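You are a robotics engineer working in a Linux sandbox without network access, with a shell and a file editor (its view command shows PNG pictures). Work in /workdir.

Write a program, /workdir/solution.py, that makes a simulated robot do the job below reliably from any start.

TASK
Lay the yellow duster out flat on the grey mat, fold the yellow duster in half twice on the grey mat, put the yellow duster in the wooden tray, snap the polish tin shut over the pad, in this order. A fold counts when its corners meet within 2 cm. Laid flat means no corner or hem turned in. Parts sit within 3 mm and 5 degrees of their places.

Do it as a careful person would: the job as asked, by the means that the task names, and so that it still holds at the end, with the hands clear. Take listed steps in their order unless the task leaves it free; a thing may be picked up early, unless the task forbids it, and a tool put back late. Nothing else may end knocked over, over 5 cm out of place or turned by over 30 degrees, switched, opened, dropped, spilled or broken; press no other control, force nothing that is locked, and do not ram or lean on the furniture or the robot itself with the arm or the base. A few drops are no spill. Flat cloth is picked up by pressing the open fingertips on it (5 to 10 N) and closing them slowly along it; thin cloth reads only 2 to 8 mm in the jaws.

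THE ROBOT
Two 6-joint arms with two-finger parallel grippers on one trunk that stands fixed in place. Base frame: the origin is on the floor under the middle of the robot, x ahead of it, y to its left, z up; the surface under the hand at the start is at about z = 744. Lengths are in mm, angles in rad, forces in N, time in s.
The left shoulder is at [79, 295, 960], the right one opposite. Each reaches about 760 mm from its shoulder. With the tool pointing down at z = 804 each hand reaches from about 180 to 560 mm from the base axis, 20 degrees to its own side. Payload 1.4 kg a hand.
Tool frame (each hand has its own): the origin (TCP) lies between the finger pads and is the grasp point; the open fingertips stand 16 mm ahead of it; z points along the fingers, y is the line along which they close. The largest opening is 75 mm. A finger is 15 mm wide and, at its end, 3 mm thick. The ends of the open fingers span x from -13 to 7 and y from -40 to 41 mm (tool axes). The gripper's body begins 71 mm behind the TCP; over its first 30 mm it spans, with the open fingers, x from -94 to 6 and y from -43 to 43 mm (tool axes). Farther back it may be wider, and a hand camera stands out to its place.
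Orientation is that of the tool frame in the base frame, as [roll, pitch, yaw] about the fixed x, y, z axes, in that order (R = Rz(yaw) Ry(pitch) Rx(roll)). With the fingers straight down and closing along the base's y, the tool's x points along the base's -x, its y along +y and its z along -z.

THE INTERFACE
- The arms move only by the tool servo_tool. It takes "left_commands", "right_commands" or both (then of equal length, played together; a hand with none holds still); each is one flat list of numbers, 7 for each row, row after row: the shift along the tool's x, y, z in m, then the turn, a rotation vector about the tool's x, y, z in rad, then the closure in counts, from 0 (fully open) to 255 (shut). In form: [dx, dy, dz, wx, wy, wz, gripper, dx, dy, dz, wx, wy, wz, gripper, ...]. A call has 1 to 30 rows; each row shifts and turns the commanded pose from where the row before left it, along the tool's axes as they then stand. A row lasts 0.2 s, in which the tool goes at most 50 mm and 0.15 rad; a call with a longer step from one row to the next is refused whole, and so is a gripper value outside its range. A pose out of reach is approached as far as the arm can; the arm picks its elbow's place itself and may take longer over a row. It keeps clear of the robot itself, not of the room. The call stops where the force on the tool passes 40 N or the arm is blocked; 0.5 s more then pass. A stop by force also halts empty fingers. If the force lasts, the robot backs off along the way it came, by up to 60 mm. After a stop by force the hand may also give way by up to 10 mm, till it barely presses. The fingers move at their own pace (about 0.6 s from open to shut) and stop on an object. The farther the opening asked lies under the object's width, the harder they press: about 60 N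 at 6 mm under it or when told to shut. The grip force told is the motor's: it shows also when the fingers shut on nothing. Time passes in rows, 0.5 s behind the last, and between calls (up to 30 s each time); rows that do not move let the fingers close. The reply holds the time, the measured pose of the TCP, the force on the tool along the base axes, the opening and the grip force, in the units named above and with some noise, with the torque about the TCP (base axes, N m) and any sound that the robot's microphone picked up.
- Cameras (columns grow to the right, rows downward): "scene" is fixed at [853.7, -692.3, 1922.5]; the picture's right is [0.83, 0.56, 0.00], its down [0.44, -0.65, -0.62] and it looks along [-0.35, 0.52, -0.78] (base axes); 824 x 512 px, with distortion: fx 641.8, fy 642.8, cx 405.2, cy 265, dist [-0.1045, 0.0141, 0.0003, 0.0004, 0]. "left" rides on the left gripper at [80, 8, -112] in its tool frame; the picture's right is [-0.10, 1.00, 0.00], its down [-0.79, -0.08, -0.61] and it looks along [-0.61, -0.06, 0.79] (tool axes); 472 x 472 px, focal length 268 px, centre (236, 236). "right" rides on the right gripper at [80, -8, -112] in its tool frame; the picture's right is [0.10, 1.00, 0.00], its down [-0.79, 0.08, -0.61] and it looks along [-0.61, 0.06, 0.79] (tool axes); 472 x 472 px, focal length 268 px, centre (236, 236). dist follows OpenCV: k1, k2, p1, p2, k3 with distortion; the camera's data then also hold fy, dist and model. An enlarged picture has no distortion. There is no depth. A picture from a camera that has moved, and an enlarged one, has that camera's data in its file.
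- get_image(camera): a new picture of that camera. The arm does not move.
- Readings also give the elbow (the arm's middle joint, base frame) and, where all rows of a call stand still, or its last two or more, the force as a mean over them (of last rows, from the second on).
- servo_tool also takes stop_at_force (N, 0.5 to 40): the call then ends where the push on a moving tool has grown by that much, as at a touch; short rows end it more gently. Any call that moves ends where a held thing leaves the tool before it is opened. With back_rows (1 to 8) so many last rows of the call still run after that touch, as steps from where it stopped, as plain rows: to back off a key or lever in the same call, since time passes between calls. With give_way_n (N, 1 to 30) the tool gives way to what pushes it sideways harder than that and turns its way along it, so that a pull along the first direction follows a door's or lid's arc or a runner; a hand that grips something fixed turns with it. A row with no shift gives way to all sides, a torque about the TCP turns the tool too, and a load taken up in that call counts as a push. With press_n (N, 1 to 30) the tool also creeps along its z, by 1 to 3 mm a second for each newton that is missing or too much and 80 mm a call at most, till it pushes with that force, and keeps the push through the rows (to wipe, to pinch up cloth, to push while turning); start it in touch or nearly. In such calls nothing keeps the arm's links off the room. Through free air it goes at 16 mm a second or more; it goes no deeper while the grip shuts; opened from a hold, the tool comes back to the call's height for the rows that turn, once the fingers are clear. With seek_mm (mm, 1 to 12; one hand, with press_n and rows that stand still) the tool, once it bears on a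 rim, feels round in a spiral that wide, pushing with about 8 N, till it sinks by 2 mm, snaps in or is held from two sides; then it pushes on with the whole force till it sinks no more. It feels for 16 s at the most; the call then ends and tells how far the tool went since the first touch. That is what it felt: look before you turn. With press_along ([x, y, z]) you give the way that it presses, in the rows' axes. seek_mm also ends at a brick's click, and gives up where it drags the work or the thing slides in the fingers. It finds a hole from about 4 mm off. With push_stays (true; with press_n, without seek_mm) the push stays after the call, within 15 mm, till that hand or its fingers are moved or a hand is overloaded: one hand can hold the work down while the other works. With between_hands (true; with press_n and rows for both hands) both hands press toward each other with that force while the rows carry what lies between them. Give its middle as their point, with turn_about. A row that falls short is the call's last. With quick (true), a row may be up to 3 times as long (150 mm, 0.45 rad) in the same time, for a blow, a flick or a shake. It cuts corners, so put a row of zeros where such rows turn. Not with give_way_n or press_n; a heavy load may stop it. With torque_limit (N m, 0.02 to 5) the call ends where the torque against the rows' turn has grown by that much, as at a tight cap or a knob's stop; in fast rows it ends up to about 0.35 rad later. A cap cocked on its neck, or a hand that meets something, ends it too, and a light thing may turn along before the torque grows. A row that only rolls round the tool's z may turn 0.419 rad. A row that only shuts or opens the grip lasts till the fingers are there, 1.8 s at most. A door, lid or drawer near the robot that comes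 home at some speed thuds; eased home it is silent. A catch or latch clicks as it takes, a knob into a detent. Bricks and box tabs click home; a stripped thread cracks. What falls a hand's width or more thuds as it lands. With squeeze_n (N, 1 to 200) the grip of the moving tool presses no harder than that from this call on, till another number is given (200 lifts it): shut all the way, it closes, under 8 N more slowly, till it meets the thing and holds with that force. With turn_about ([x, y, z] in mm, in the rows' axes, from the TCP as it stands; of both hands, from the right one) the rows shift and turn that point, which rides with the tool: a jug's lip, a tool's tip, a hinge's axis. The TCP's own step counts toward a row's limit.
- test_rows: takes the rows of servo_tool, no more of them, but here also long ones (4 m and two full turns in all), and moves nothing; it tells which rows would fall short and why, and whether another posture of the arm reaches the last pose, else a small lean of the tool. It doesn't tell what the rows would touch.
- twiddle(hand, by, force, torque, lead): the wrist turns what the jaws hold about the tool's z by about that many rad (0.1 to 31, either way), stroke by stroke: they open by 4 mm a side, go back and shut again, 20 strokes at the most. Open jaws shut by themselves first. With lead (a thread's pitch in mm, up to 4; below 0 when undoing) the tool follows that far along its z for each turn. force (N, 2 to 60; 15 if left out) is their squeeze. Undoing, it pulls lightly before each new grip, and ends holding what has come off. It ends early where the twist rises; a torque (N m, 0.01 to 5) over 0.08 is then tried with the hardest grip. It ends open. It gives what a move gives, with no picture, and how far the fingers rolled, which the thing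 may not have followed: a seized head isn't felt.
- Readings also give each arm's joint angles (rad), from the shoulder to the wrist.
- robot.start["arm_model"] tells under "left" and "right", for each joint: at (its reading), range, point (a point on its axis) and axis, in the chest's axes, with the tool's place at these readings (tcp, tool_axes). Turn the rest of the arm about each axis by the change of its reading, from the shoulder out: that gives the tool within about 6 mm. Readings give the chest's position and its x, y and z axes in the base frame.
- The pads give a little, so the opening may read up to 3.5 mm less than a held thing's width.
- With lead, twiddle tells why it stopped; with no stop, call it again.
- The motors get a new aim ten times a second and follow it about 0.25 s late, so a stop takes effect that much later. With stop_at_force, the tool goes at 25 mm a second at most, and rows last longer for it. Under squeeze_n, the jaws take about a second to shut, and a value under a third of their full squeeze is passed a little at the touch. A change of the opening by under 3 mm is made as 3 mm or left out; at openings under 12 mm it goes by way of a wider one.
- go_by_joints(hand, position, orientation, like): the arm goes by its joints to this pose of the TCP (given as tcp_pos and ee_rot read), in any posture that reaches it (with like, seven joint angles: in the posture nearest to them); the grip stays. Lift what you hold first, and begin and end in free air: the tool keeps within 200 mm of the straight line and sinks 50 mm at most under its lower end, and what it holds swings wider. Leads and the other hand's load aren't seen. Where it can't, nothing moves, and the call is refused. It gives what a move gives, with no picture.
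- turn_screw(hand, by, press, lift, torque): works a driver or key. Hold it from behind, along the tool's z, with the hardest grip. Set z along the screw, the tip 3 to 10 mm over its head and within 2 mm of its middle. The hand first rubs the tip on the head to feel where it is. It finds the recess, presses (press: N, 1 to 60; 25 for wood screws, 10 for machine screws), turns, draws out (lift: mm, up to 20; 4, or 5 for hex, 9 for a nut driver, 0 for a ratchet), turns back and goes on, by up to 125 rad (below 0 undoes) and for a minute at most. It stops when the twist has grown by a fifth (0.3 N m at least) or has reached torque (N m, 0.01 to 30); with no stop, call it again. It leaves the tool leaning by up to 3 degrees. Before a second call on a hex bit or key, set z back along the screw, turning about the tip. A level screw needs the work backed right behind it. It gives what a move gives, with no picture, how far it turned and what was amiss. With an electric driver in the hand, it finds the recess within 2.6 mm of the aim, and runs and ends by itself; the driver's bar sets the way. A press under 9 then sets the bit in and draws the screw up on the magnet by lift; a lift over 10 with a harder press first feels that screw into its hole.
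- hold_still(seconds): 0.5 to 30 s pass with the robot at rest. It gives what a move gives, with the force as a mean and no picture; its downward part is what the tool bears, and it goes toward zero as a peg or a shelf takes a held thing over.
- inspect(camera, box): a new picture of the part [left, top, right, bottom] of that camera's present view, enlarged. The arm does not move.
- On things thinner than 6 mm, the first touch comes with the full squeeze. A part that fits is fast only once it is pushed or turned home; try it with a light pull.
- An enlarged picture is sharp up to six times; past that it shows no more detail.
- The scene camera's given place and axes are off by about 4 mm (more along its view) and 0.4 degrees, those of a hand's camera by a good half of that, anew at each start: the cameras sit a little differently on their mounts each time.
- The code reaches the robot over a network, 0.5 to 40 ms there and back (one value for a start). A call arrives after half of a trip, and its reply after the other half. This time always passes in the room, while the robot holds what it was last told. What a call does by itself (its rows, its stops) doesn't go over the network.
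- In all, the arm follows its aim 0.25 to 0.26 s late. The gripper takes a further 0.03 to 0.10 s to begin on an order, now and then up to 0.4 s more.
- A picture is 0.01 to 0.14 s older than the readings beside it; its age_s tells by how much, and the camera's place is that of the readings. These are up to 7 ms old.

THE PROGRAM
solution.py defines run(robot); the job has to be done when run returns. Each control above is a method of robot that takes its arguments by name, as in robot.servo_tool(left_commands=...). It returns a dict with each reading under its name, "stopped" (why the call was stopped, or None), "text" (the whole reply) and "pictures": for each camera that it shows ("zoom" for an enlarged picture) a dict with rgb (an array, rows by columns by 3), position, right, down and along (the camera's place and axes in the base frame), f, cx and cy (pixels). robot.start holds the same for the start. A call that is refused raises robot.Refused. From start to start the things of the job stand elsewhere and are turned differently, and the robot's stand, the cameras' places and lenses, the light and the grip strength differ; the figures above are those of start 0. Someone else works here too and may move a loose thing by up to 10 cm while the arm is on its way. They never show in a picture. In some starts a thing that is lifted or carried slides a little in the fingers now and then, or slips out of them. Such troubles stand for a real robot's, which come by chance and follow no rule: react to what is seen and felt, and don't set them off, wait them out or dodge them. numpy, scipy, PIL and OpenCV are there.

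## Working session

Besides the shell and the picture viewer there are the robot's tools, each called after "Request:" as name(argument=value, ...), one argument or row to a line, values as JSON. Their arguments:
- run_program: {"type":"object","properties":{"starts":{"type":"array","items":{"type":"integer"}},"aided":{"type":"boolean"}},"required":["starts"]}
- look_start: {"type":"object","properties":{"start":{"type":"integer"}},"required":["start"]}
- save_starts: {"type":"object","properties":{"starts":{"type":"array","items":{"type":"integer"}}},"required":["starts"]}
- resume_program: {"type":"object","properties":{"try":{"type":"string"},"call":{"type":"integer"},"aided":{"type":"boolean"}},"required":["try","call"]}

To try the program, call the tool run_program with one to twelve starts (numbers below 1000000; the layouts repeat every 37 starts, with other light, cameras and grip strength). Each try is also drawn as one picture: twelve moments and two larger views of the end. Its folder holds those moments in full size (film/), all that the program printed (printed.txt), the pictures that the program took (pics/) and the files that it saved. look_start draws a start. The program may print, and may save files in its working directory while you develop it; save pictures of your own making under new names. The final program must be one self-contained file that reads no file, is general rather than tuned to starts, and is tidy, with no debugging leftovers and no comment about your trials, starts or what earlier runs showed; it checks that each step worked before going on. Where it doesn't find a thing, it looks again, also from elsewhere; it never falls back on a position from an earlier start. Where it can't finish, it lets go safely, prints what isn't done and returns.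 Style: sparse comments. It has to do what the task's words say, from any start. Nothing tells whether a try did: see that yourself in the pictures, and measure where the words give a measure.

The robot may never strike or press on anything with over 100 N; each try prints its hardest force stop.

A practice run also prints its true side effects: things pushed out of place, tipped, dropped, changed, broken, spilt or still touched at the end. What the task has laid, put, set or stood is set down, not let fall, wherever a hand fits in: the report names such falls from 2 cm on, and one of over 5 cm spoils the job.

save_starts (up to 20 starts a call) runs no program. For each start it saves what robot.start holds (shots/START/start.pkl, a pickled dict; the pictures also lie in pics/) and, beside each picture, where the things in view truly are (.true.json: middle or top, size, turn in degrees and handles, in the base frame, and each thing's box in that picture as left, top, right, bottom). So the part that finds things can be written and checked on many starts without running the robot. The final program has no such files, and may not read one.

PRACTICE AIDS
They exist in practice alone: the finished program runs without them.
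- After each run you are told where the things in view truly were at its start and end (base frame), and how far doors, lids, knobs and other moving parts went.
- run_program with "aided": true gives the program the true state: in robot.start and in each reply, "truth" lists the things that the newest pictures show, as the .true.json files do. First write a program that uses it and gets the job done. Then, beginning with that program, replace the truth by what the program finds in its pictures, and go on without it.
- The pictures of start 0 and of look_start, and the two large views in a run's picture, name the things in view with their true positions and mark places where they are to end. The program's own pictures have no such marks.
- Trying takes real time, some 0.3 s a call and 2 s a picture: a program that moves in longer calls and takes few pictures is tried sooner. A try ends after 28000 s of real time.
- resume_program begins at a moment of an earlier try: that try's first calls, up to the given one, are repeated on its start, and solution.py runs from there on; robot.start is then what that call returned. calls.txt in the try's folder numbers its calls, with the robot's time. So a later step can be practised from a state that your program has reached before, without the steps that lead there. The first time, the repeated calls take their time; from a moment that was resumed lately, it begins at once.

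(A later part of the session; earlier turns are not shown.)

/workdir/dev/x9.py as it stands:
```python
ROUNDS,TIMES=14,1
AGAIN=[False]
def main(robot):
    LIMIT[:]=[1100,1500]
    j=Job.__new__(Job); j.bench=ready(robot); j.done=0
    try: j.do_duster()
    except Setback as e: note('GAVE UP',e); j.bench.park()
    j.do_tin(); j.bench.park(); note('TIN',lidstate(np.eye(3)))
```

View /workdir/view/a.jpg

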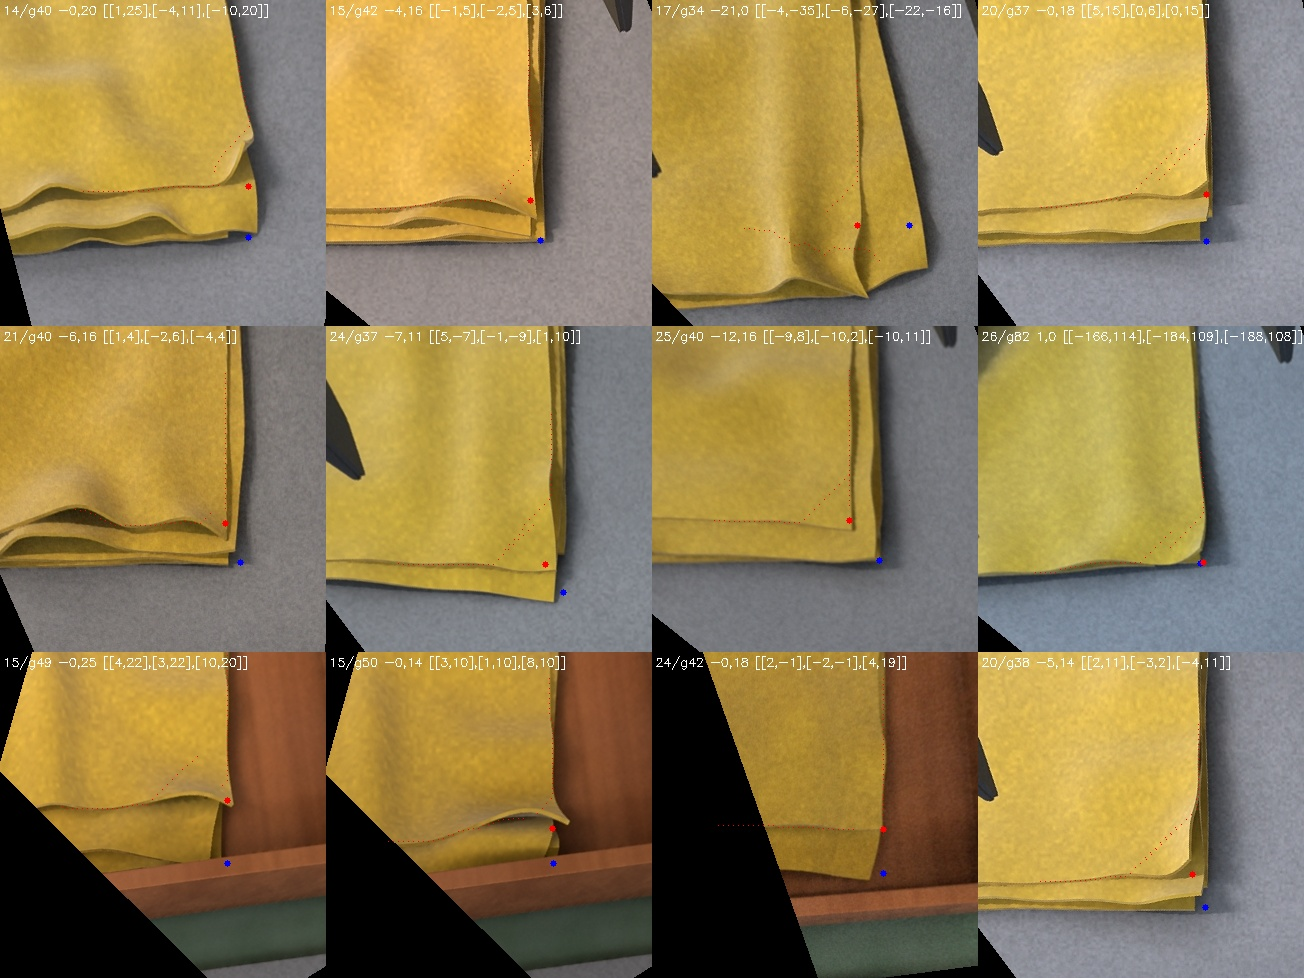

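```bash
cd /workdir; wc -l src/*.py dev/debug.py dev/x9.py; cat src/00_geometry.py src/10_camera.py src/20_rig.py
```

```text
   153 src/00_geometry.py
   198 src/10_camera.py
   194 src/20_rig.py
   195 src/30_outline.py
   108 src/40_bench.py
   261 src/50_hands.py
   511 src/60_duster.py
   230 src/70_tin.py
    58 src/80_run.py
   133 dev/debug.py
     8 dev/x9.py
  2049 total
"""Lay out, fold and stow the duster, then snap the polish tin shut over its pad.

Lengths are in mm. A pose is (tip, R): the point between the fingertips and the tool's axes.
"""
import contextlib
import itertools

import cv2
import numpy as np
from scipy.ndimage import gaussian_filter, gaussian_filter1d, map_coordinates
from scipy.optimize import least_squares
from scipy.spatial.transform import Rotation

LEFT, RIGHT = HANDS = ('left', 'right')
SCENE = 'scene'
TABLE_Z, MAT_Z = 740.0, 744.0
MAT_HALF = np.array([240.0, 250.0])
SIDE = 348.0
ARM_BASE = {LEFT: np.array([60.0, 300.0, 960.0]), RIGHT: np.array([60.0, -300.0, 960.0])}
TIP = np.array([0.0, 0.0, 16.0])
UP = np.array([0.0, 0.0, 1.0])
FULL_GAP = 75.0


class Setback(Exception):
    """A step did not work; it may be tried again."""


# ---------------------------------------------------------------- geometry

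def vec(*values):
    return np.array(values, float)


def at(point, z):
    return vec(point[0], point[1], z)


def norm(v):
    return float(np.linalg.norm(v))


def unit(v):
    return v / (norm(v) + 1e-9)


def heading(v):
    return float(np.arctan2(v[1], v[0]))


def toward(angle):
    return vec(np.cos(angle), np.sin(angle))


def across(v):
    return vec(-v[1], v[0])


def wrap(angle, period=2 * np.pi):
    return (angle + period / 2) % period - period / 2


def turn(rotvec):
    return cv2.Rodrigues(np.asarray(rotvec, float))[0]


def turn_between(R0, R1):
    return Rotation.from_matrix(R0.T @ R1).as_rotvec()


def tool(azimuth, tilt=0.0):
    """Fingers down, leaning toward the azimuth and closing across it."""
    return turn([0, 0, azimuth]) @ turn([0, np.pi - tilt, 0])


def bearing(hand, point):
    return heading(point[:2] - ARM_BASE[hand][:2])


def attitude(hand, tip, R):
    """R as a lean (a level rotation vector) and an azimuth within half a turn of the arm's bearing."""
    lean = unit(np.cross(-UP, R[:, 2])) * np.arccos(np.clip(-R[2, 2], -1, 1))
    ahead = bearing(hand, tip)
    return vec(lean[0], lean[1], ahead + wrap(heading(-turn(-lean) @ R[:, 0]) - ahead))


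def from_attitude(angles):
    return turn(at(angles, 0)) @ tool(angles[2])


def posture(hand, tip, R):
    """A point on each joint's axis, the axes, and the margin to the arm's limits."""
    upper, fore, link = 264.0, 252.2, 74.0
    wrist = tip - R @ (TIP + [44, 0, 166.3])
    swing = bearing(hand, wrist)
    plane = turn([0, 0, swing])
    out, hinge = plane[:, 0], plane[:, 1]
    M = plane.T @ R
    pitch = np.arctan2(M[0, 2], M[2, 2]) % (2 * np.pi)
    yaw, roll = np.arcsin(np.clip(-M[1, 2], -1, 1)), np.arctan2(M[1, 0], M[1, 1])
    shoulder = ARM_BASE[hand] + 20 * out
    knuckle = wrist - link * (np.sin(pitch) * out + np.cos(pitch) * UP)
    span = knuckle - shoulder
    bend = np.arccos(np.clip((span @ span - upper ** 2 - fore ** 2) / (2 * upper * fore), -1, 1))
    lift = np.arctan2(span @ out, span[2]) - np.arctan2(fore * np.sin(bend), upper + fore * np.cos(bend))
    elbow = shoulder + upper * (np.sin(lift) * out + np.cos(lift) * UP)
    bend += 0.2402
    margin = min((upper + fore - 4 - norm(span)) / 200, 2.06 - lift, lift + 1.536, 3.054 - bend,
                 1.536 - abs(pitch - lift - bend), 1.536 - abs(yaw), 2.06 - abs(roll), 1.45 - abs(swing),
                 (norm((wrist - shoulder)[:2]) - 70) / 100)
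    points = [ARM_BASE[hand], shoulder, elbow, knuckle, wrist, wrist]
    axes = [UP, hinge, hinge, hinge, np.cos(pitch) * out - np.sin(pitch) * UP, R[:, 2]]
    return points, axes, margin


def balls(hand, tip, R):
    """Centres and radii of balls that hold the hand and the forearm."""
    _, _, elbow, knuckle, wrist, _ = posture(hand, tip, R)[0]
    parts = np.array([(-5, 0, -35, 32), (-44, 0, -120, 68), (65, 0, -130, 42), (-44, 0, -180, 52)], float)
    arm = [knuckle + share * (elbow - knuckle) for share in (0, 0.25, 0.5, 0.75, 1)]
    return np.vstack([tip + parts[:, :3] @ R.T, arm]), np.r_[parts[:, 3], [52] * len(arm)]


def clearance(poses):
    """The room between the two arms."""
    (left, left_radii), (right, right_radii) = (balls(hand, *poses[hand][:2]) for hand in HANDS)
    return (np.linalg.norm(left[:, None] - right, axis=2) - left_radii[:, None] - right_radii).min()


def with_offsets(hand, tip, R, offsets):
    """The pose that results from turning each joint by its offset."""
    points, axes, _ = posture(hand, tip, R)
    for point, axis, offset in reversed(list(zip(points, axes, offsets))):
        step = turn(axis * offset)
        tip, R = point + step @ (tip - point), step @ R
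    return tip, R


class Frame:
    """A place and a turn on the table."""

    def __init__(self, origin, yaw):
        self.origin, self.yaw = np.array(origin[:2], float), float(yaw)
        self.x = toward(yaw)
        self.y = across(self.x)

    def world(self, local):
        return self.origin + np.asarray(local, float) @ np.array([self.x, self.y])

    def local(self, world):
        return (np.asarray(world, float)[..., :2] - self.origin) @ np.array([self.x, self.y]).T


# ---------------------------------------------------------------- pictures

class View:
    """A picture with its camera."""

    def __init__(self, picture):
        self.rgb = picture['rgb']
        self.position = np.array(picture['position'], float)
        self.axes = np.array([picture['right'], picture['down'], picture['along']], float)
        self.focal = vec(picture['f'], picture.get('fy', picture['f']))
        self.centre = vec(picture['cx'], picture['cy']) - 0.5
        self.dist = list(picture.get('dist', (0, 0)))[:2]
        self.hidden = np.zeros(self.rgb.shape[:2], bool)
        logs = np.log(cv2.GaussianBlur(self.rgb.astype(np.float32), (0, 0), 0.8) + 4)
        self.red, self.blue, self.light = logs[..., 0] - logs[..., 1], logs[..., 2] - logs[..., 1], logs[..., 1]

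    def moved(self, rotation, pivot, shift):
        other = object.__new__(View)
        other.__dict__.update(self.__dict__)
        other.position = pivot + rotation @ (self.position - pivot) + shift
        other.axes = self.axes @ rotation.T
        return other

    def stretch(self, flat):
        r2 = np.minimum((flat ** 2).sum(-1, keepdims=True), 2)
        return 1 + self.dist[0] * r2 + self.dist[1] * r2 ** 2

    def project(self, points):
        local = (np.asarray(points, float) - self.position) @ self.axes.T
        flat = local[..., :2] / np.maximum(local[..., 2:], 1)
        return flat * self.stretch(flat) * self.focal + self.centre

    def rays(self, pixels):
        seen = flat = (np.asarray(pixels, float) - self.centre) / self.focal
        for _ in range(4):
            flat = seen / self.stretch(flat)
        return flat @ self.axes[:2] + self.axes[2]

    def ground(self, pixels, z):
        rays = self.rays(pixels)
        return (self.position + rays * (z - self.position[2]) / rays[..., 2:])[..., :2]

    def sample(self, image, points):
        """The image's values where a grid of points appears; nan outside the picture."""
        pixels = np.clip(self.project(points), -9, 9999).astype(np.float32)
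        return cv2.remap(image.astype(np.float32), pixels, None, cv2.INTER_LINEAR, borderValue=np.nan)

    def hide(self, points, margin):
        """Marks the convex body with these corners as standing in the way."""
        depth = (points - self.position) @ self.axes[2] - 10
        front, back = points[depth > 0], points[depth <= 0]
        if len(front):
            share = depth[depth > 0][:, None] / (depth[depth > 0][:, None] - depth[depth <= 0])
            cut = front[:, None] + share[..., None] * (back - front[:, None])
            hull = cv2.convexHull(np.round(self.project(np.vstack([front, *cut]))).astype(np.int32))
            body = np.zeros(self.hidden.shape, np.uint8)
            cv2.fillConvexPoly(body, hull, 1)
            self.hidden |= grown(body, margin)

    def yellow(self):
        return (self.blue < -0.33) & (self.red < -0.55 * self.blue) & (self.red > -0.02)

    def green(self):
        return (self.red < -0.11) & (self.blue < -0.03)

    def grey(self):
        return (abs(self.red) < 0.13) & (self.blue > -0.06) & (self.blue < 0.25)

    def wooden(self):
        return (self.red > 0.22) & (self.red > -0.65 * self.blue) & (self.red < -2 * self.blue)

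    def crimson(self):
        return (self.red > 0.3) & (self.red > -2 * self.blue)

    def shine(self):
        """How much lighter each place is than the table top."""
        green = self.green()
        return self.light - np.median(self.light[green] if green.any() else self.light)

    def cream(self, least=0.4):
        return (self.red > -0.08) & (self.red < 0.22) & (self.blue > -0.33) & (self.blue < -0.01) & (self.shine() > least)

    def inside_tin(self):
        return self.yellow() | self.cream() | (self.shine() < -0.8) & ~self.green() & ~self.crimson()


def disc(radius):
    return cv2.getStructuringElement(cv2.MORPH_ELLIPSE, (2 * int(radius) + 1,) * 2)


def grown(mask, radius):
    return cv2.dilate(mask.astype(np.uint8), disc(radius)) > 0


def shrunk(mask, radius):
    return cv2.erode(mask.astype(np.uint8), disc(radius)) > 0


def largest(mask):
    count, labels, stats, _ = cv2.connectedComponentsWithStats(mask.astype(np.uint8))
    return labels == 1 + np.argmax(stats[1:, cv2.CC_STAT_AREA]) if count > 1 else mask


class Grid:
    """A square top view of the table; columns run along the frame's x, rows along its y."""

    def __init__(self, frame, half, cell):
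        self.frame, self.cell = frame, cell
        self.ticks = np.arange(-half, half + cell / 2, cell)
        self.points = frame.world(np.dstack(np.meshgrid(self.ticks, self.ticks)))

    def level(self, z):
        return np.dstack([self.points, np.full(self.points.shape[:2], z)])

    def place(self, cells):
        return self.frame.world(self.ticks[0] + self.cell * np.asarray(cells, float))


def box_mean(image, half, cell):
    return cv2.blur(image, tuple(2 * int(round(h / cell)) + 1 for h in half), borderType=cv2.BORDER_CONSTANT)


def rough_mat(view):
    """The grey rectangle that the green table top surrounds."""
    cell, ring = 6, 36
    green = grown(shrunk(view.green(), 3), 3)
    table = np.zeros(green.shape, np.uint8)
    if green.any():
        cv2.fillConvexPoly(table, cv2.convexHull(cv2.findNonZero(green.astype(np.uint8))), 1)
    grey = (view.grey() | view.yellow()) & (table > 0)
    share = np.prod(MAT_HALF) / np.prod(MAT_HALF + ring)
    best = (-np.inf, None)
    for yaw in np.radians(np.arange(-60, 31, 3)):
        grid = Grid(Frame((480, -100), yaw), 700, cell)
        is_green, is_grey = (np.nan_to_num(view.sample(m, grid.level(MAT_Z))) for m in (green, grey))
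        inside = box_mean(is_green, MAT_HALF, cell)
        around = (box_mean(is_green, MAT_HALF + ring, cell) - share * inside) / (1 - share)
        score = around - 3 * inside + 2 * box_mean(is_grey, MAT_HALF, cell)
        row, column = np.unravel_index(np.argmax(score), score.shape)
        if score[row, column] > best[0]:
            best = (score[row, column], Frame(grid.place((column, row)), yaw))
    return best[1]


def mat_rim(mat, eye):
    """Points along the mat's outline as it appears from the eye, and their outward directions."""
    points, normals = [], []
    for axis, sign in itertools.product((0, 1), (-1, 1)):
        normal = sign * (mat.x, mat.y)[axis]
        middle = mat.origin + normal * MAT_HALF[axis]
        z = TABLE_Z if (eye[:2] - middle) @ normal > 0 else MAT_Z
        for step in np.linspace(-1, 1, 39) * (MAT_HALF[1 - axis] - 8):
            points.append(at(middle + step * across(normal), z))
            normals.append(at(normal, 0))
    return np.array(points), np.array(normals)


def match_rim(view, mat, reach):
    """Seeks the step from grey to green within reach (px) of the mat's expected outline."""
    points, normals = mat_rim(mat, view.position)
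    pixels = view.project(points)
    along = view.project(points + np.cross(UP, normals)) - pixels
    out = along[:, ::-1] * [1, -1] / (np.linalg.norm(along, axis=1, keepdims=True) + 1e-9)
    out *= np.sign(((view.project(points + normals) - pixels) * out).sum(1))[:, None]
    steps = np.arange(-reach - 3, reach + 3.1, 0.5)
    probes = pixels[:, None] + out[:, None] * steps[:, None]

    def read(image, outside=np.nan):
        return map_coordinates(image.astype(np.float32), [probes[..., 1], probes[..., 0]], order=1, cval=outside)

    tint, light = read(view.red + view.blue), read(view.light)
    fits = (read(view.grey() & ~view.hidden)[:, :-12] > 0.5) & (read(view.green())[:, 12:] > 0.5)
    fits &= light[:, :-12] > light[:, 12:] - 0.1
    drop = np.where(fits, (tint[:, :-4] - tint[:, 4:])[:, 4:-4], 0)
    peak = drop.max(1, keepdims=True)
    weight = np.clip(drop - 0.6 * peak, 0, None) * (abs(np.arange(drop.shape[1]) - drop.argmax(1)[:, None]) < 5)
    shift = (weight * steps[6:-6]).sum(1) / (weight.sum(1) + 1e-9)
    good = (peak[:, 0] > 0.1) & ((points - view.position) @ view.axes[2] > 30)
    return good, (pixels + out * shift[:, None])[good], out[good]


def fit_to_rim(model, spread, reaches, noise):
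    """Finds the parameters at which each (view, mat) of model(parameters) shows the rim where it is expected."""
    guess = np.zeros(len(spread))
    for reach in reaches:
        matches = [match_rim(view, mat, reach) for view, mat in model(guess * spread)]
        scale = max(reach / 6, noise)

        def misfit(x):
            errors = np.concatenate([((view.project(mat_rim(mat, view.position)[0][good]) - pixels) * out).sum(1)
                                     for (view, mat), (good, pixels, out) in zip(model(x * spread), matches)])
            return np.r_[np.sign(errors) * np.sqrt(np.log1p((errors / scale) ** 2)) / 2, x]

        result = least_squares(misfit, guess, max_nfev=15)
        guess = result.x
    return guess * spread, int((abs(result.fun[:-len(spread)]) < 0.5).sum())


# ---------------------------------------------------------------- the robot

def box(xs, ys, zs):
    return np.array(list(itertools.product(xs, ys, zs)), float)


def closure(gap):
    return 255 * (1 - gap / FULL_GAP)


SHUT, OPEN = 255.0, 0.0
TRUNK_PLATE = box((-30, 175), (-410, 410), (805, 860))
HAND_BODY = box((-100, 10), (-66, 66), (-62, -200))
PALM = box((-94, 6), (-43, 43), (-71,))
HAND_CAMERA = box((0, 105), (-32, 32), (-92, -150))
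FINGER = np.vstack([box((-14, 8), (-1, 5), (18,)), box((-50, 8), (-1, 28), (-62,))])
EYE = vec(80, 0, -112)
WALLS = vec(450, 664)


class Rig:
    """The robot, with its readings corrected by what the cameras showed."""

    def __init__(self, robot):
        self.robot, self.state = robot, robot.start
        self.errors = {hand: np.zeros(15) for hand in HANDS}
        self.scene_error, self.mat = np.zeros(6), None
        self.scene = View(robot.start['pictures'].get(SCENE) or self.picture(SCENE))
        self.grip = {hand: SHUT if self.state[hand + '_grasp_force'] > 5 else closure(self.gap(hand))
                     for hand in HANDS}

    def gap(self, hand):
        return float(np.clip(self.state[hand + '_finger_gap'], 0, FULL_GAP))

    def force(self, hand):
        return np.array(self.state[hand + '_contact_force'], float)

    def torque(self, hand):
        return np.array(self.state[hand + '_torque'], float)

    def reading(self, hand):
        R = Rotation.from_euler('xyz', self.state[hand + '_ee_rot']).as_matrix()
        return self.state[hand + '_tcp_pos'] + R @ TIP, R

    def pose(self, hand):
        tip, R = with_offsets(hand, *self.reading(hand), self.errors[hand][:6])
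        return tip + self.errors[hand][6:9], R

    def tip(self, hand):
        return self.pose(hand)[0]

    def as_read(self, hand, tip, R):
        return with_offsets(hand, tip - self.errors[hand][6:9], R, -self.errors[hand][:6])

    def reaches(self, hand, tip, R, margin=0.05):
        parts = tip + (np.vstack([EYE, PALM]) - TIP) @ R.T
        if ((parts[:, 0] < [208] + [186] * len(PALM)) & (parts[:, 2] < 895)).any() or posture(hand, tip, R)[2] < 0:
            return False
        return posture(hand, *self.as_read(hand, tip, R))[2] > margin

    def fits(self, hand, tip, R, margin=0.05, leeway=0):
        """Whether the arm reaches the pose and keeps off the walls behind the table and at its left."""
        parts = tip + (np.vstack([HAND_BODY, HAND_CAMERA]) - TIP) @ R.T
        farthest = np.vstack([self.mat.local(parts), self.mat.local(posture(hand, tip, R)[0][3]) + 62])
        return (farthest < WALLS + leeway).all() and self.reaches(hand, tip, R, margin)

    def leaned(self, hand, tip, R, margin=0.05):
        """R, leaned away from the shoulder as far as it takes to reach the tip."""
        axis = at(-across(toward(bearing(hand, tip))), 0)
        for angle in np.arange(0, 1.7, 0.025):
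            if self.reaches(hand, tip, turn(axis * angle) @ R, margin):
                return turn(axis * angle) @ R
        return R

    def course(self, goals, step, rows, pace):
        """For each hand the (tip, R, grip) that lead through its goals in short steps."""
        paths = {hand: [(*self.pose(hand), self.grip[hand])] for hand in goals}
        for stage in range(max(map(len, goals.values()))):
            legs, count = {}, rows
            for hand, path in paths.items():
                goal = goals[hand][stage] if stage < len(goals[hand]) else (None, None, None)
                tip, R, grip = (old if new is None else new for old, new in zip(path[-1], goal))
                moves = goal[0] is not None or goal[1] is not None
                start = attitude(hand, *path[-1][:2])
                spin = attitude(hand, tip, self.leaned(hand, tip, R) if moves else R) - start
                legs[hand] = (path[-1][0], start, path[-1][2], tip - path[-1][0], spin, grip - path[-1][2], moves)
                count = max(count, int(np.ceil(max(norm(tip - path[-1][0]) / step, norm(spin) / 0.13) / pace)))
            for hand, (tip, start, grip, shift, spin, squeeze, moves) in legs.items():
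                for share in np.arange(1, count + 1) / count:
                    there, turned = tip + shift * share, from_attitude(start + spin * share)
                    paths[hand].append((there, self.leaned(hand, there, turned, 0.02) if moves else turned,
                                        grip + squeeze * share))
        return paths

    def move(self, goals, step=42, rows=1, rest=0, **options):
        """Takes each hand through its (tip, R, grip) goals; None keeps a part as it is."""
        goals = {hand: goal if isinstance(goal, list) else [goal] for hand, goal in goals.items()}
        pace = 3 if options.get('quick') else 1
        paths = self.course(goals, step, rows, pace)
        for hand, path in paths.items():
            if min(posture(hand, tip, R)[2] for tip, R, _ in path) < -0.2:
                raise Setback(f'the way is out of the {hand} arm\'s reach')
        read = [[(*self.as_read(hand, tip, R), grip) for tip, R, grip in path] for hand, path in paths.items()]
        commands = []
        for before, after in itertools.pairwise(zip(*read)):
            legs = [(R0, tip1 - R1 @ TIP - tip0 + R0 @ TIP, turn_between(R0, R1), np.clip(grip, 0, 255))
                    for (tip0, R0, _), (tip1, R1, grip) in zip(before, after)]
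            size = max(max(norm(shift) / 49, norm(spin) / 0.148) for _, shift, spin, _ in legs)
            parts = max(1, int(np.ceil(size / pace)))
            for part in range(parts):
                commands.append([[*(shift @ R @ turn(spin * part / parts) / parts / 1000), *(spin / parts), grip]
                                 for R, shift, spin, grip in legs])
        commands += [[[0] * 6 + row[6:] for row in commands[-1]]] * rest
        for first in range(0, len(commands), 30):
            batch = np.round(commands[first:first + 30], 6)
            self.state = self.robot.servo_tool(
                **{hand + '_commands': batch[:, i].ravel().tolist() for i, hand in enumerate(goals)}, **options)
            self.grip.update(zip(goals, batch[-1, :, 6]))
            if self.state['stopped']:
                break
        return self.state['stopped']

    def go(self, goals, **options):
        """A move through free air; it has to arrive."""
        goals = {hand: goal if isinstance(goal, list) else [goal] for hand, goal in goals.items()}
        ends = {hand: goal[-1][0] for hand, goal in goals.items() if goal[-1][0] is not None}
        for _ in range(3):
            stopped = self.move(goals, **options)
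            if not stopped and all(norm(self.tip(hand) - end) < 30 for hand, end in ends.items()):
                return
            goals = {hand: self.remaining(hand, goal) for hand, goal in goals.items()}
        raise Setback('the arm was stopped on its way')

    def remaining(self, hand, goal):
        placed = [i for i, (tip, _, _) in enumerate(goal) if tip is not None]
        return goal[min(placed, key=lambda i: norm(goal[i][0] - self.tip(hand)), default=0):]

    def settle(self, goals, within=1.5):
        for _ in range(3):
            if all(norm(self.tip(hand) - goal[0]) < within for hand, goal in goals.items()):
                break
            self.move(goals)

    def picture(self, camera, window=None):
        if window is None:
            return self.robot.get_image(camera=camera)['pictures'][camera]
        return self.robot.inspect(camera=camera, box=[int(v) for v in window])['pictures']['zoom']

    def corrected(self, view, hand, reading, errors):
        tip, R = with_offsets(hand, *reading, errors[:6])
        view = view.moved(turn(reading[1] @ errors[9:12]), view.position, reading[1] @ errors[12:])
        return view.moved(R @ reading[1].T, reading[0], tip + errors[6:9] - reading[0])

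    def look(self, camera, window=None):
        view = View(self.picture(camera, window))
        if camera == SCENE:
            view = view.moved(turn(self.scene_error[:3]), view.position, self.scene_error[3:])
        else:
            view = self.corrected(view, camera, self.reading(camera), self.errors[camera])
        return self.masked(view, camera)

    def masked(self, view, camera):
        """Marks where the robot itself stands in the picture."""
        scale = view.focal[0] / 268
        view.hide(TRUNK_PLATE, 4 * scale)
        for hand in HANDS:
            tip, R = self.pose(hand)
            parts = [(FINGER + [0, self.gap(hand) / 2, 0]) * [1, side, 1] for side in (-1, 1)] + [HAND_BODY]
            for part in parts + [HAND_CAMERA] * (hand != camera):
                view.hide(tip + (part - TIP) @ R.T, scale * (7 if hand == camera else 2))
            if hand != camera:
                cube = box(*[(-50, 50)] * 3)
                for ends in itertools.pairwise(posture(hand, tip, R)[0][:5]):
                    view.hide(np.vstack([end + cube for end in ends]), 1)
        return view

    def zoom_on(self, points):
        """The scene camera's picture of these points."""
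        pixels = self.scene.project(points)
        size = self.scene.rgb.shape[1::-1]
        low, high = np.clip(pixels.min(0), 0, np.subtract(size, 60)), np.clip(pixels.max(0), 60, size)
        return self.look(SCENE, [*low, *np.maximum(high, low + 60)])

    def viewpoint(self, hand, target, height, azimuth):
        """A pose from which the hand's camera, about this high above the target, sees it clear of the fingers."""
        options = itertools.product(np.arange(-0.2, 0.9, 0.05), (0.25, 0.15, 0.05), (1, 0.9, 0.8, 0.7))
        for tilt, ahead, scale in sorted(options, key=lambda o: abs(o[0] + 0.1) - 2 * o[1] - 2 * o[2]):
            R, sight = tool(azimuth, tilt), tool(azimuth, tilt + ahead)[:, 2]
            tip = target + sight * scale * height / sight[2] - R @ (EYE - TIP)
            if self.fits(hand, tip, R, 0.08):
                return tip, R
        raise Setback('the arm cannot look there')
```

```bash
cd /workdir; cat src/30_outline.py src/40_bench.py
```

```text
# ---------------------------------------------------------------- outlines

def filled(mask):
    contours, _ = cv2.findContours(mask.astype(np.uint8), cv2.RETR_EXTERNAL, cv2.CHAIN_APPROX_NONE)
    return cv2.drawContours(np.zeros(mask.shape, np.uint8), contours, -1, 1, cv2.FILLED) > 0


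def fit_line(points):
    middle = points.mean(0)
    direction = np.linalg.svd(points - middle, full_matrices=False)[2][0]
    return middle, direction * np.sign(direction @ (points[-1] - points[0]))


def crossing(first, second):
    return first[0] + first[1] * ((second[0] - first[0]) @ across(second[1])) / (first[1] @ across(second[1]) + 1e-9)


def straight_run(points, slack=6):
    """The chord from the first point as far as the points keep to a straight line."""
    for end in range(10, len(points), 3):
        if abs((points[:end] - points[0]) @ across(unit(points[end] - points[0]))).max() > slack:
            return points[end - 3] - points[0]
    return points[-1] - points[0]


class Tip:
    """A place on the rim; its quality tells how much it looks like one of the duster's corners."""

    def __init__(self, outline, index):
        sides = [outline.rim[(index + way * np.arange(200)) % len(outline.rim)] for way in (1, -1)]
        lines = [fit_line(side[5:26]) for side in sides]
        self.point = outline.rim[index]
        self.angle = (heading(lines[1][1]) - heading(lines[0][1])) % (2 * np.pi)
        self.inward = toward(heading(lines[0][1]) + self.angle / 2)
        self.hems = [straight_run(side) for side in sides]
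        self.blunt = norm(crossing(*lines) - self.point)
        if self.blunt < 9 and abs(self.angle - np.pi / 2) < 0.45:
            self.point = crossing(*lines)
        square = np.exp(-((self.angle - np.pi / 2) / 0.35) ** 2 - (max(self.blunt - 4, 0) / 7) ** 2)
        straight = np.mean([min(norm(hem) / 120, 1) for hem in self.hems])
        self.quality = max(square * (0.4 + 0.6 * straight), float(np.interp(self.angle, (1.1, 2.6), (0.45, 0))))

    def link(self, other):
        """How likely the other tip is the next corner along one of this one's hems."""
        chord = other.point - self.point
        fits = max(np.exp(-(wrap(heading(hem) - heading(chord)) / 0.22) ** 2) * min(norm(hem) / norm(chord), 1) ** 0.5
                   for hem in self.hems)
        return self.quality * fits * np.interp(norm(chord), (120, 320, 375, 410), (0, 1, 1, 0))


class Outline:
    """Where a thing lies: of its colour in some view and of another in none."""

    CELL = 2

    def __init__(self, frame, views, colour=View.yellow, z=MAT_Z + 2, thinnest=1):
        self.grid, self.views = Grid(frame, 560, self.CELL), views
        level = self.grid.level(z)
        seen, bare = np.zeros((2, *level.shape[:2]), bool)
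        for view in views:
            thing = filled(colour(view))
            seen |= view.sample(thing, level) > 0.5
            bare |= view.sample(~thing & ~view.hidden, level) > 0.5
        self.mask = filled(largest(grown(shrunk(seen & ~bare, thinnest), thinnest)))
        self.area = self.mask.sum() * self.CELL ** 2
        if self.area < 2500:
            raise Setback('it is not in sight')
        contour = max(cv2.findContours(self.mask.astype(np.uint8), cv2.RETR_EXTERNAL, cv2.CHAIN_APPROX_NONE)[0],
                      key=len)[:, 0]
        self.rim, self.sure = self.traced(contour, grown(bare, 3)[contour[:, 1], contour[:, 0]])
        self.points = self.grid.points[self.mask]
        self.centre = self.points.mean(0)

    def traced(self, contour, sure):
        """The rim anticlockwise in steps of one cell, and where it borders on bare table."""
        rim = gaussian_filter1d(self.grid.place(contour), 1.2, axis=0, mode='wrap')
        if cv2.contourArea(rim.astype(np.float32), True) < 0:
            rim, sure = rim[::-1], sure[::-1]
        way = np.r_[0, np.cumsum(np.linalg.norm(np.diff(rim, axis=0), axis=1))]
        steps = np.arange(0, way[-1], self.CELL)
        return np.c_[np.interp(steps, way, rim[:, 0]), np.interp(steps, way, rim[:, 1])], np.interp(steps, way, sure) > 0.5

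    def strayed(self, other):
        """How far most of the rim lies from the other outline's."""
        rim = self.rim[self.sure] if self.sure.any() else self.rim
        return np.median(np.linalg.norm(rim[::4, None] - other.rim, axis=2).min(1))

    def distance(self, point):
        return np.linalg.norm(self.rim - point, axis=1).min()

    def corner(self, guess, inward, reach=20):
        """The corner near the guess whose edges face against these two directions."""
        along = np.roll(self.rim, -3, 0) - np.roll(self.rim, 3, 0)
        facing = np.c_[-along[:, 1], along[:, 0]] @ inward.T / (np.linalg.norm(along, axis=1, keepdims=True) + 1e-9)
        for _ in range(2):
            local = (self.rim - guess) @ inward.T
            on_edge = self.sure[:, None] & (facing > 0.85) & (abs(local) < reach) & (abs(local[:, ::-1] - 28) < 24)
            guess = guess + [np.median(local[on, k]) if on.sum() > 4 else 0 for k, on in enumerate(on_edge.T)] @ inward
            reach = 12
        return guess

    def right_end(self, yaw, depth):
        """The near and far corner at the right end of a strip that lies about square with the yaw, and its frame."""
        best = (-1, None, None)
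        for frame in (Frame((0, 0), yaw + swing) for swing in np.arange(-0.36, 0.37, 0.02)):
            x, y = frame.local(self.rim[self.sure]).T
            x, y = x[y < y.min() + 100], y[y < y.min() + 100]
            end = np.median(y[y < y.min() + 12])
            near, far = np.percentile(x, (8, 92))
            near, far = (near, near + depth) if near < np.median(x) - depth / 2 and far - near < depth - 15 else (far - depth, far)
            support = (np.minimum.reduce([abs(x - near), abs(x - far), abs(y - end)]) < 3).sum()
            if support > best[0]:
                best = (support, frame, frame.world([(near, end), (far, end)]))
        _, frame, guesses = best
        return [self.corner(guess, np.array([way * frame.x, frame.y])) for guess, way in zip(guesses, (1, -1))], frame

    def tips(self):
        """The places where the rim sticks out, and plain places between them."""
        ahead, behind = (np.roll(self.rim, shift, 0) - self.rim for shift in (-18, 18))
        angles = (np.arctan2(behind[:, 1], behind[:, 0]) - np.arctan2(ahead[:, 1], ahead[:, 0])) % (2 * np.pi)
        free, found = self.sure & (angles < 3.4), []
        for index in np.argsort(angles):
            if free[index]:
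                found.append(Tip(self, index))
                free[np.arange(index - 20, index + 21) % len(free)] = False
        return found


class Rectangle:
    """The four straight edges that fit an outline; the corners run anticlockwise from the near left one."""

    def __init__(self, outline, frame):
        rim = outline.rim
        corners = cv2.boxPoints(cv2.minAreaRect(rim.astype(np.float32))).astype(float)
        angles = [(heading(corner - corners.mean(0)) - frame.yaw - np.pi / 2) % (2 * np.pi) for corner in corners]
        corners = corners[np.argsort(angles)]
        for slack in (30, 12, 6):
            lines = []
            for start, end in zip(corners, np.roll(corners, -1, 0)):
                along, off = ((rim - start) @ np.c_[unit(end - start), across(unit(end - start))]).T
                near = (abs(along / norm(end - start) - 0.5) < 0.42) & (abs(off) < slack) & outline.sure
                lines.append(fit_line(rim[near]) if near.sum() > 10 else (start, unit(end - start)))
            corners = np.array([crossing(lines[i - 1], lines[i]) for i in range(4)])
        self.corners, self.centre = corners, corners.mean(0)
        self.edges = np.roll(corners, -1, 0) - corners
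        self.lengths = np.linalg.norm(self.edges, axis=1)
        self.width, self.depth = self.lengths[0::2].mean(), self.lengths[1::2].mean()
        self.yaw = heading(self.edges[1] - self.edges[3])
        border = np.vstack([corner + np.outer(np.linspace(0, 1, 60), edge) for corner, edge in zip(corners, self.edges)])
        apart = np.linalg.norm(border[:, None] - rim, axis=2)
        self.dent = max(apart.min(0)[outline.sure].max(initial=0), apart.min(1)[outline.sure[apart.argmin(1)]].max(initial=0))

    def misfit(self, first, second):
        """How far the edges are from having these two lengths in turn."""
        return min(abs(self.lengths - sides).max() for sides in ([first, second] * 2, [second, first] * 2))

    def inward(self, corner):
        """The directions of the two edges that leave a corner."""
        return np.array([unit(self.edges[corner]), across(unit(self.edges[corner]))])

    def middle(self, edge):
        """An edge's middle and the direction along it."""
        return self.corners[edge] + self.edges[edge] / 2, unit(self.edges[edge])


def best_paths(gain):
    """Through each cell of the first row, the way down the rows that gains most: its mean gain and its columns."""
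    total, moves = np.zeros(gain.shape[1]), []
    for row in gain[::-1]:
        options = np.array([np.roll(total, -move) - 0.5 * abs(move) for move in (-1, 0, 1)])
        options[0, 0] = options[2, -1] = -np.inf
        total = options.max(0) + row
        moves.append(options.argmax(0) - 1)
    paths = [np.arange(len(total))]
    for move in moves[:0:-1]:
        paths.append(paths[-1] + move[paths[-1]])
    return total / len(gain), np.array(paths).T


def top_edge(view, start, along, inward, z):
    """How far inward of the start the last edge runs that shows as a sharp step to a darker outside."""
    cell, first = 0.5, -14
    ways, depths = np.arange(0, 56, cell), np.arange(first, 54, cell)
    points = start + ways[:, None, None] * along + depths[:, None] * inward
    light = view.sample(view.light, np.dstack([points, np.full(points.shape[:2], z)]))
    fine, broad = (gaussian_filter(light, (1.5, width), order=(0, 1)) for width in (0.8, 3))
    step = np.nan_to_num(fine - broad)
    grain = 1.5 * np.median(abs(step[:, depths > 20])) + 1e-4
    gains, paths = best_paths(np.clip(step / grain, -1, 5))
    places = depths[np.percentile(paths[:, :50], 25, axis=1).astype(int)]
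    DBG.append((points, gains, paths, places, grain)) #dev
    sharp = gains > max(2.6, gains.max() - 1.8)
    return places[sharp].max() if sharp.any() else 0.0


# ---------------------------------------------------------------- the workplace

ARM_SPREAD = vec(*[0.03] * 6, *[6] * 3, *[0.004] * 3, *[2] * 3)
PARKED = {LEFT: (vec(330, 330, 1040), tool(0, 0.2), OPEN), RIGHT: (vec(330, -330, 1040), tool(0, 0.2), OPEN)}
STAY = (None, None, None)


class Bench:
    """The robot at the table, and where the mat lies."""

    def __init__(self, robot):
        self.rig = Rig(robot)
        self.mat = self.work = None
        self.usual = {}

    def find_mat(self):
        rig = self.rig
        for attempt in range(3):
            view = rig.masked(View(rig.picture(SCENE)), SCENE)
            rough = rough_mat(view)

            def model(x):
                return [(view.moved(turn(x[:3]), view.position, x[3:6]), Frame(rough.origin + x[6:8], rough.yaw + x[8]))]

            fit, support = fit_to_rim(model, vec(*[0.005] * 3, *[4] * 3, 30, 30, 0.1), (14, 6, 3), 0.5)
            if support >= 25:
                rig.scene_error, self.mat = fit[:6], model(fit)[0][1]
                rig.mat, self.work = self.mat, Frame((0, 0), self.mat.yaw)
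                return
            rig.go({hand: (tip + [-70, 0, 60 * attempt], R, grip) for hand, (tip, R, grip) in PARKED.items()})
        raise Setback('the grey mat is not in sight')

    def calibrate(self):
        """Learns how each arm's readings are off, from several views of the mat's edges."""
        rig = self.rig
        tours = {LEFT: [(170, 200, 300, 0.4), (-20, 250, 240, -0.3), (60, 330, 380, 0.2), (100, 150, 400, -0.3)],
                 RIGHT: [(170, -190, 300, -0.3), (-80, -220, 240, 0.4), (130, 130, 330, 0.0), (60, -150, 420, 0.2)]}
        seen = {hand: [] for hand in HANDS}
        for stops in zip(*tours.values()):
            goals = {}
            for hand, (x, y, height, swing) in zip(tours, stops):
                target = at(self.mat.world((x, y)), MAT_Z)
                goals[hand] = (*rig.viewpoint(hand, target, height, bearing(hand, target) + swing), OPEN)
            rig.move(goals, rest=1)
            for hand in HANDS:
                seen[hand].append((rig.masked(View(rig.picture(hand)), hand), rig.reading(hand)))
        for hand in HANDS:
            def model(x):
                return [(rig.corrected(view, hand, reading, x), self.mat) for view, reading in seen[hand]]

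            errors, support = fit_to_rim(model, ARM_SPREAD, (36, 16, 6, 3), 0.7)
            note('calibrated', hand, np.degrees(errors[:6]), errors[6:9], np.degrees(errors[9:12]), errors[12:], support)
            if support < 80:
                raise Setback("the mat's edges are not in sight")
            rig.errors[hand] = self.usual[hand] = errors

    def sighted(self, hand):
        """The hand's view; the mat's edges in it tell how the arm is off in this posture."""
        rig = self.rig
        view, reading = View(rig.picture(hand)), rig.reading(hand)
        view.hidden = rig.masked(rig.corrected(view, hand, reading, rig.errors[hand]), hand).hidden

        def errors(change):
            return self.usual[hand] + np.r_[change, np.zeros(6)]

        change, support = fit_to_rim(lambda x: [(rig.corrected(view, hand, reading, errors(x)), self.mat)],
                                     vec(*[0.008] * 6, *[2] * 3), (12, 4), 0.7)
        rig.errors[hand] = self.usual[hand] #dev
        before = rig.pose(hand) #dev
        rig.errors[hand] = errors(change * (support >= 20))
        note('  sighted', hand, support, rig.tip(hand) - before[0], 57.3 * before[1] @ turn_between(before[1], rig.pose(hand)[1]))
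        return rig.corrected(view, hand, reading, rig.errors[hand])

    def on_mat(self, points, margin=0):
        return (abs(self.mat.local(points)) < MAT_HALF - margin).all()

    def clears(self, tip, R):
        """Whether the hand keeps off the mat and off what stands beside it."""
        parts = tip + (np.vstack([PALM, box((-100, 10), (-66, 66), (-101, -200)), HAND_CAMERA]) - TIP) @ R.T
        side = self.mat.local(parts)[:, 1]
        return (parts[:, 2] - MAT_Z > np.select([side > MAT_HALF[1] + 15, side < -MAT_HALF[1] - 55], [36, 155], 12)).all()

    def overlook(self, hand, point, height=420):
        target = at(point, MAT_Z)
        return (*self.rig.viewpoint(hand, target, height, bearing(hand, target) / 2), OPEN)

    def scene_view(self, xs=(-300, 300), ys=(-290, 520)):
        return self.rig.zoom_on([at(self.mat.world(corner), MAT_Z) for corner in itertools.product(xs, ys)])

    def press(self, hand, goal=STAY, rows=5, force=8, **options):
        """Presses straight down while the rows run."""
        down = [round(float(v), 3) for v in -UP @ self.rig.pose(hand)[1]]
        return self.rig.move({hand: goal}, rows=rows, press_n=force, press_along=down, **options)

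    def touch(self, hand, force=8):
        """Sinks until the fingertips bear on something, and tells at what height."""
        for _ in range(4):
            before = self.rig.tip(hand)[2]
            self.press(hand, force=force)
            if self.rig.force(hand)[2] > force / 2 or abs(self.rig.tip(hand)[2] - before) < 1:
                break
        return self.rig.tip(hand)[2]

    def park(self, hands=HANDS):
        rig = self.rig
        rig.go({hand: [(at(rig.tip(hand), max(rig.tip(hand)[2], 900)), None, None), PARKED[hand]] for hand in hands})
```

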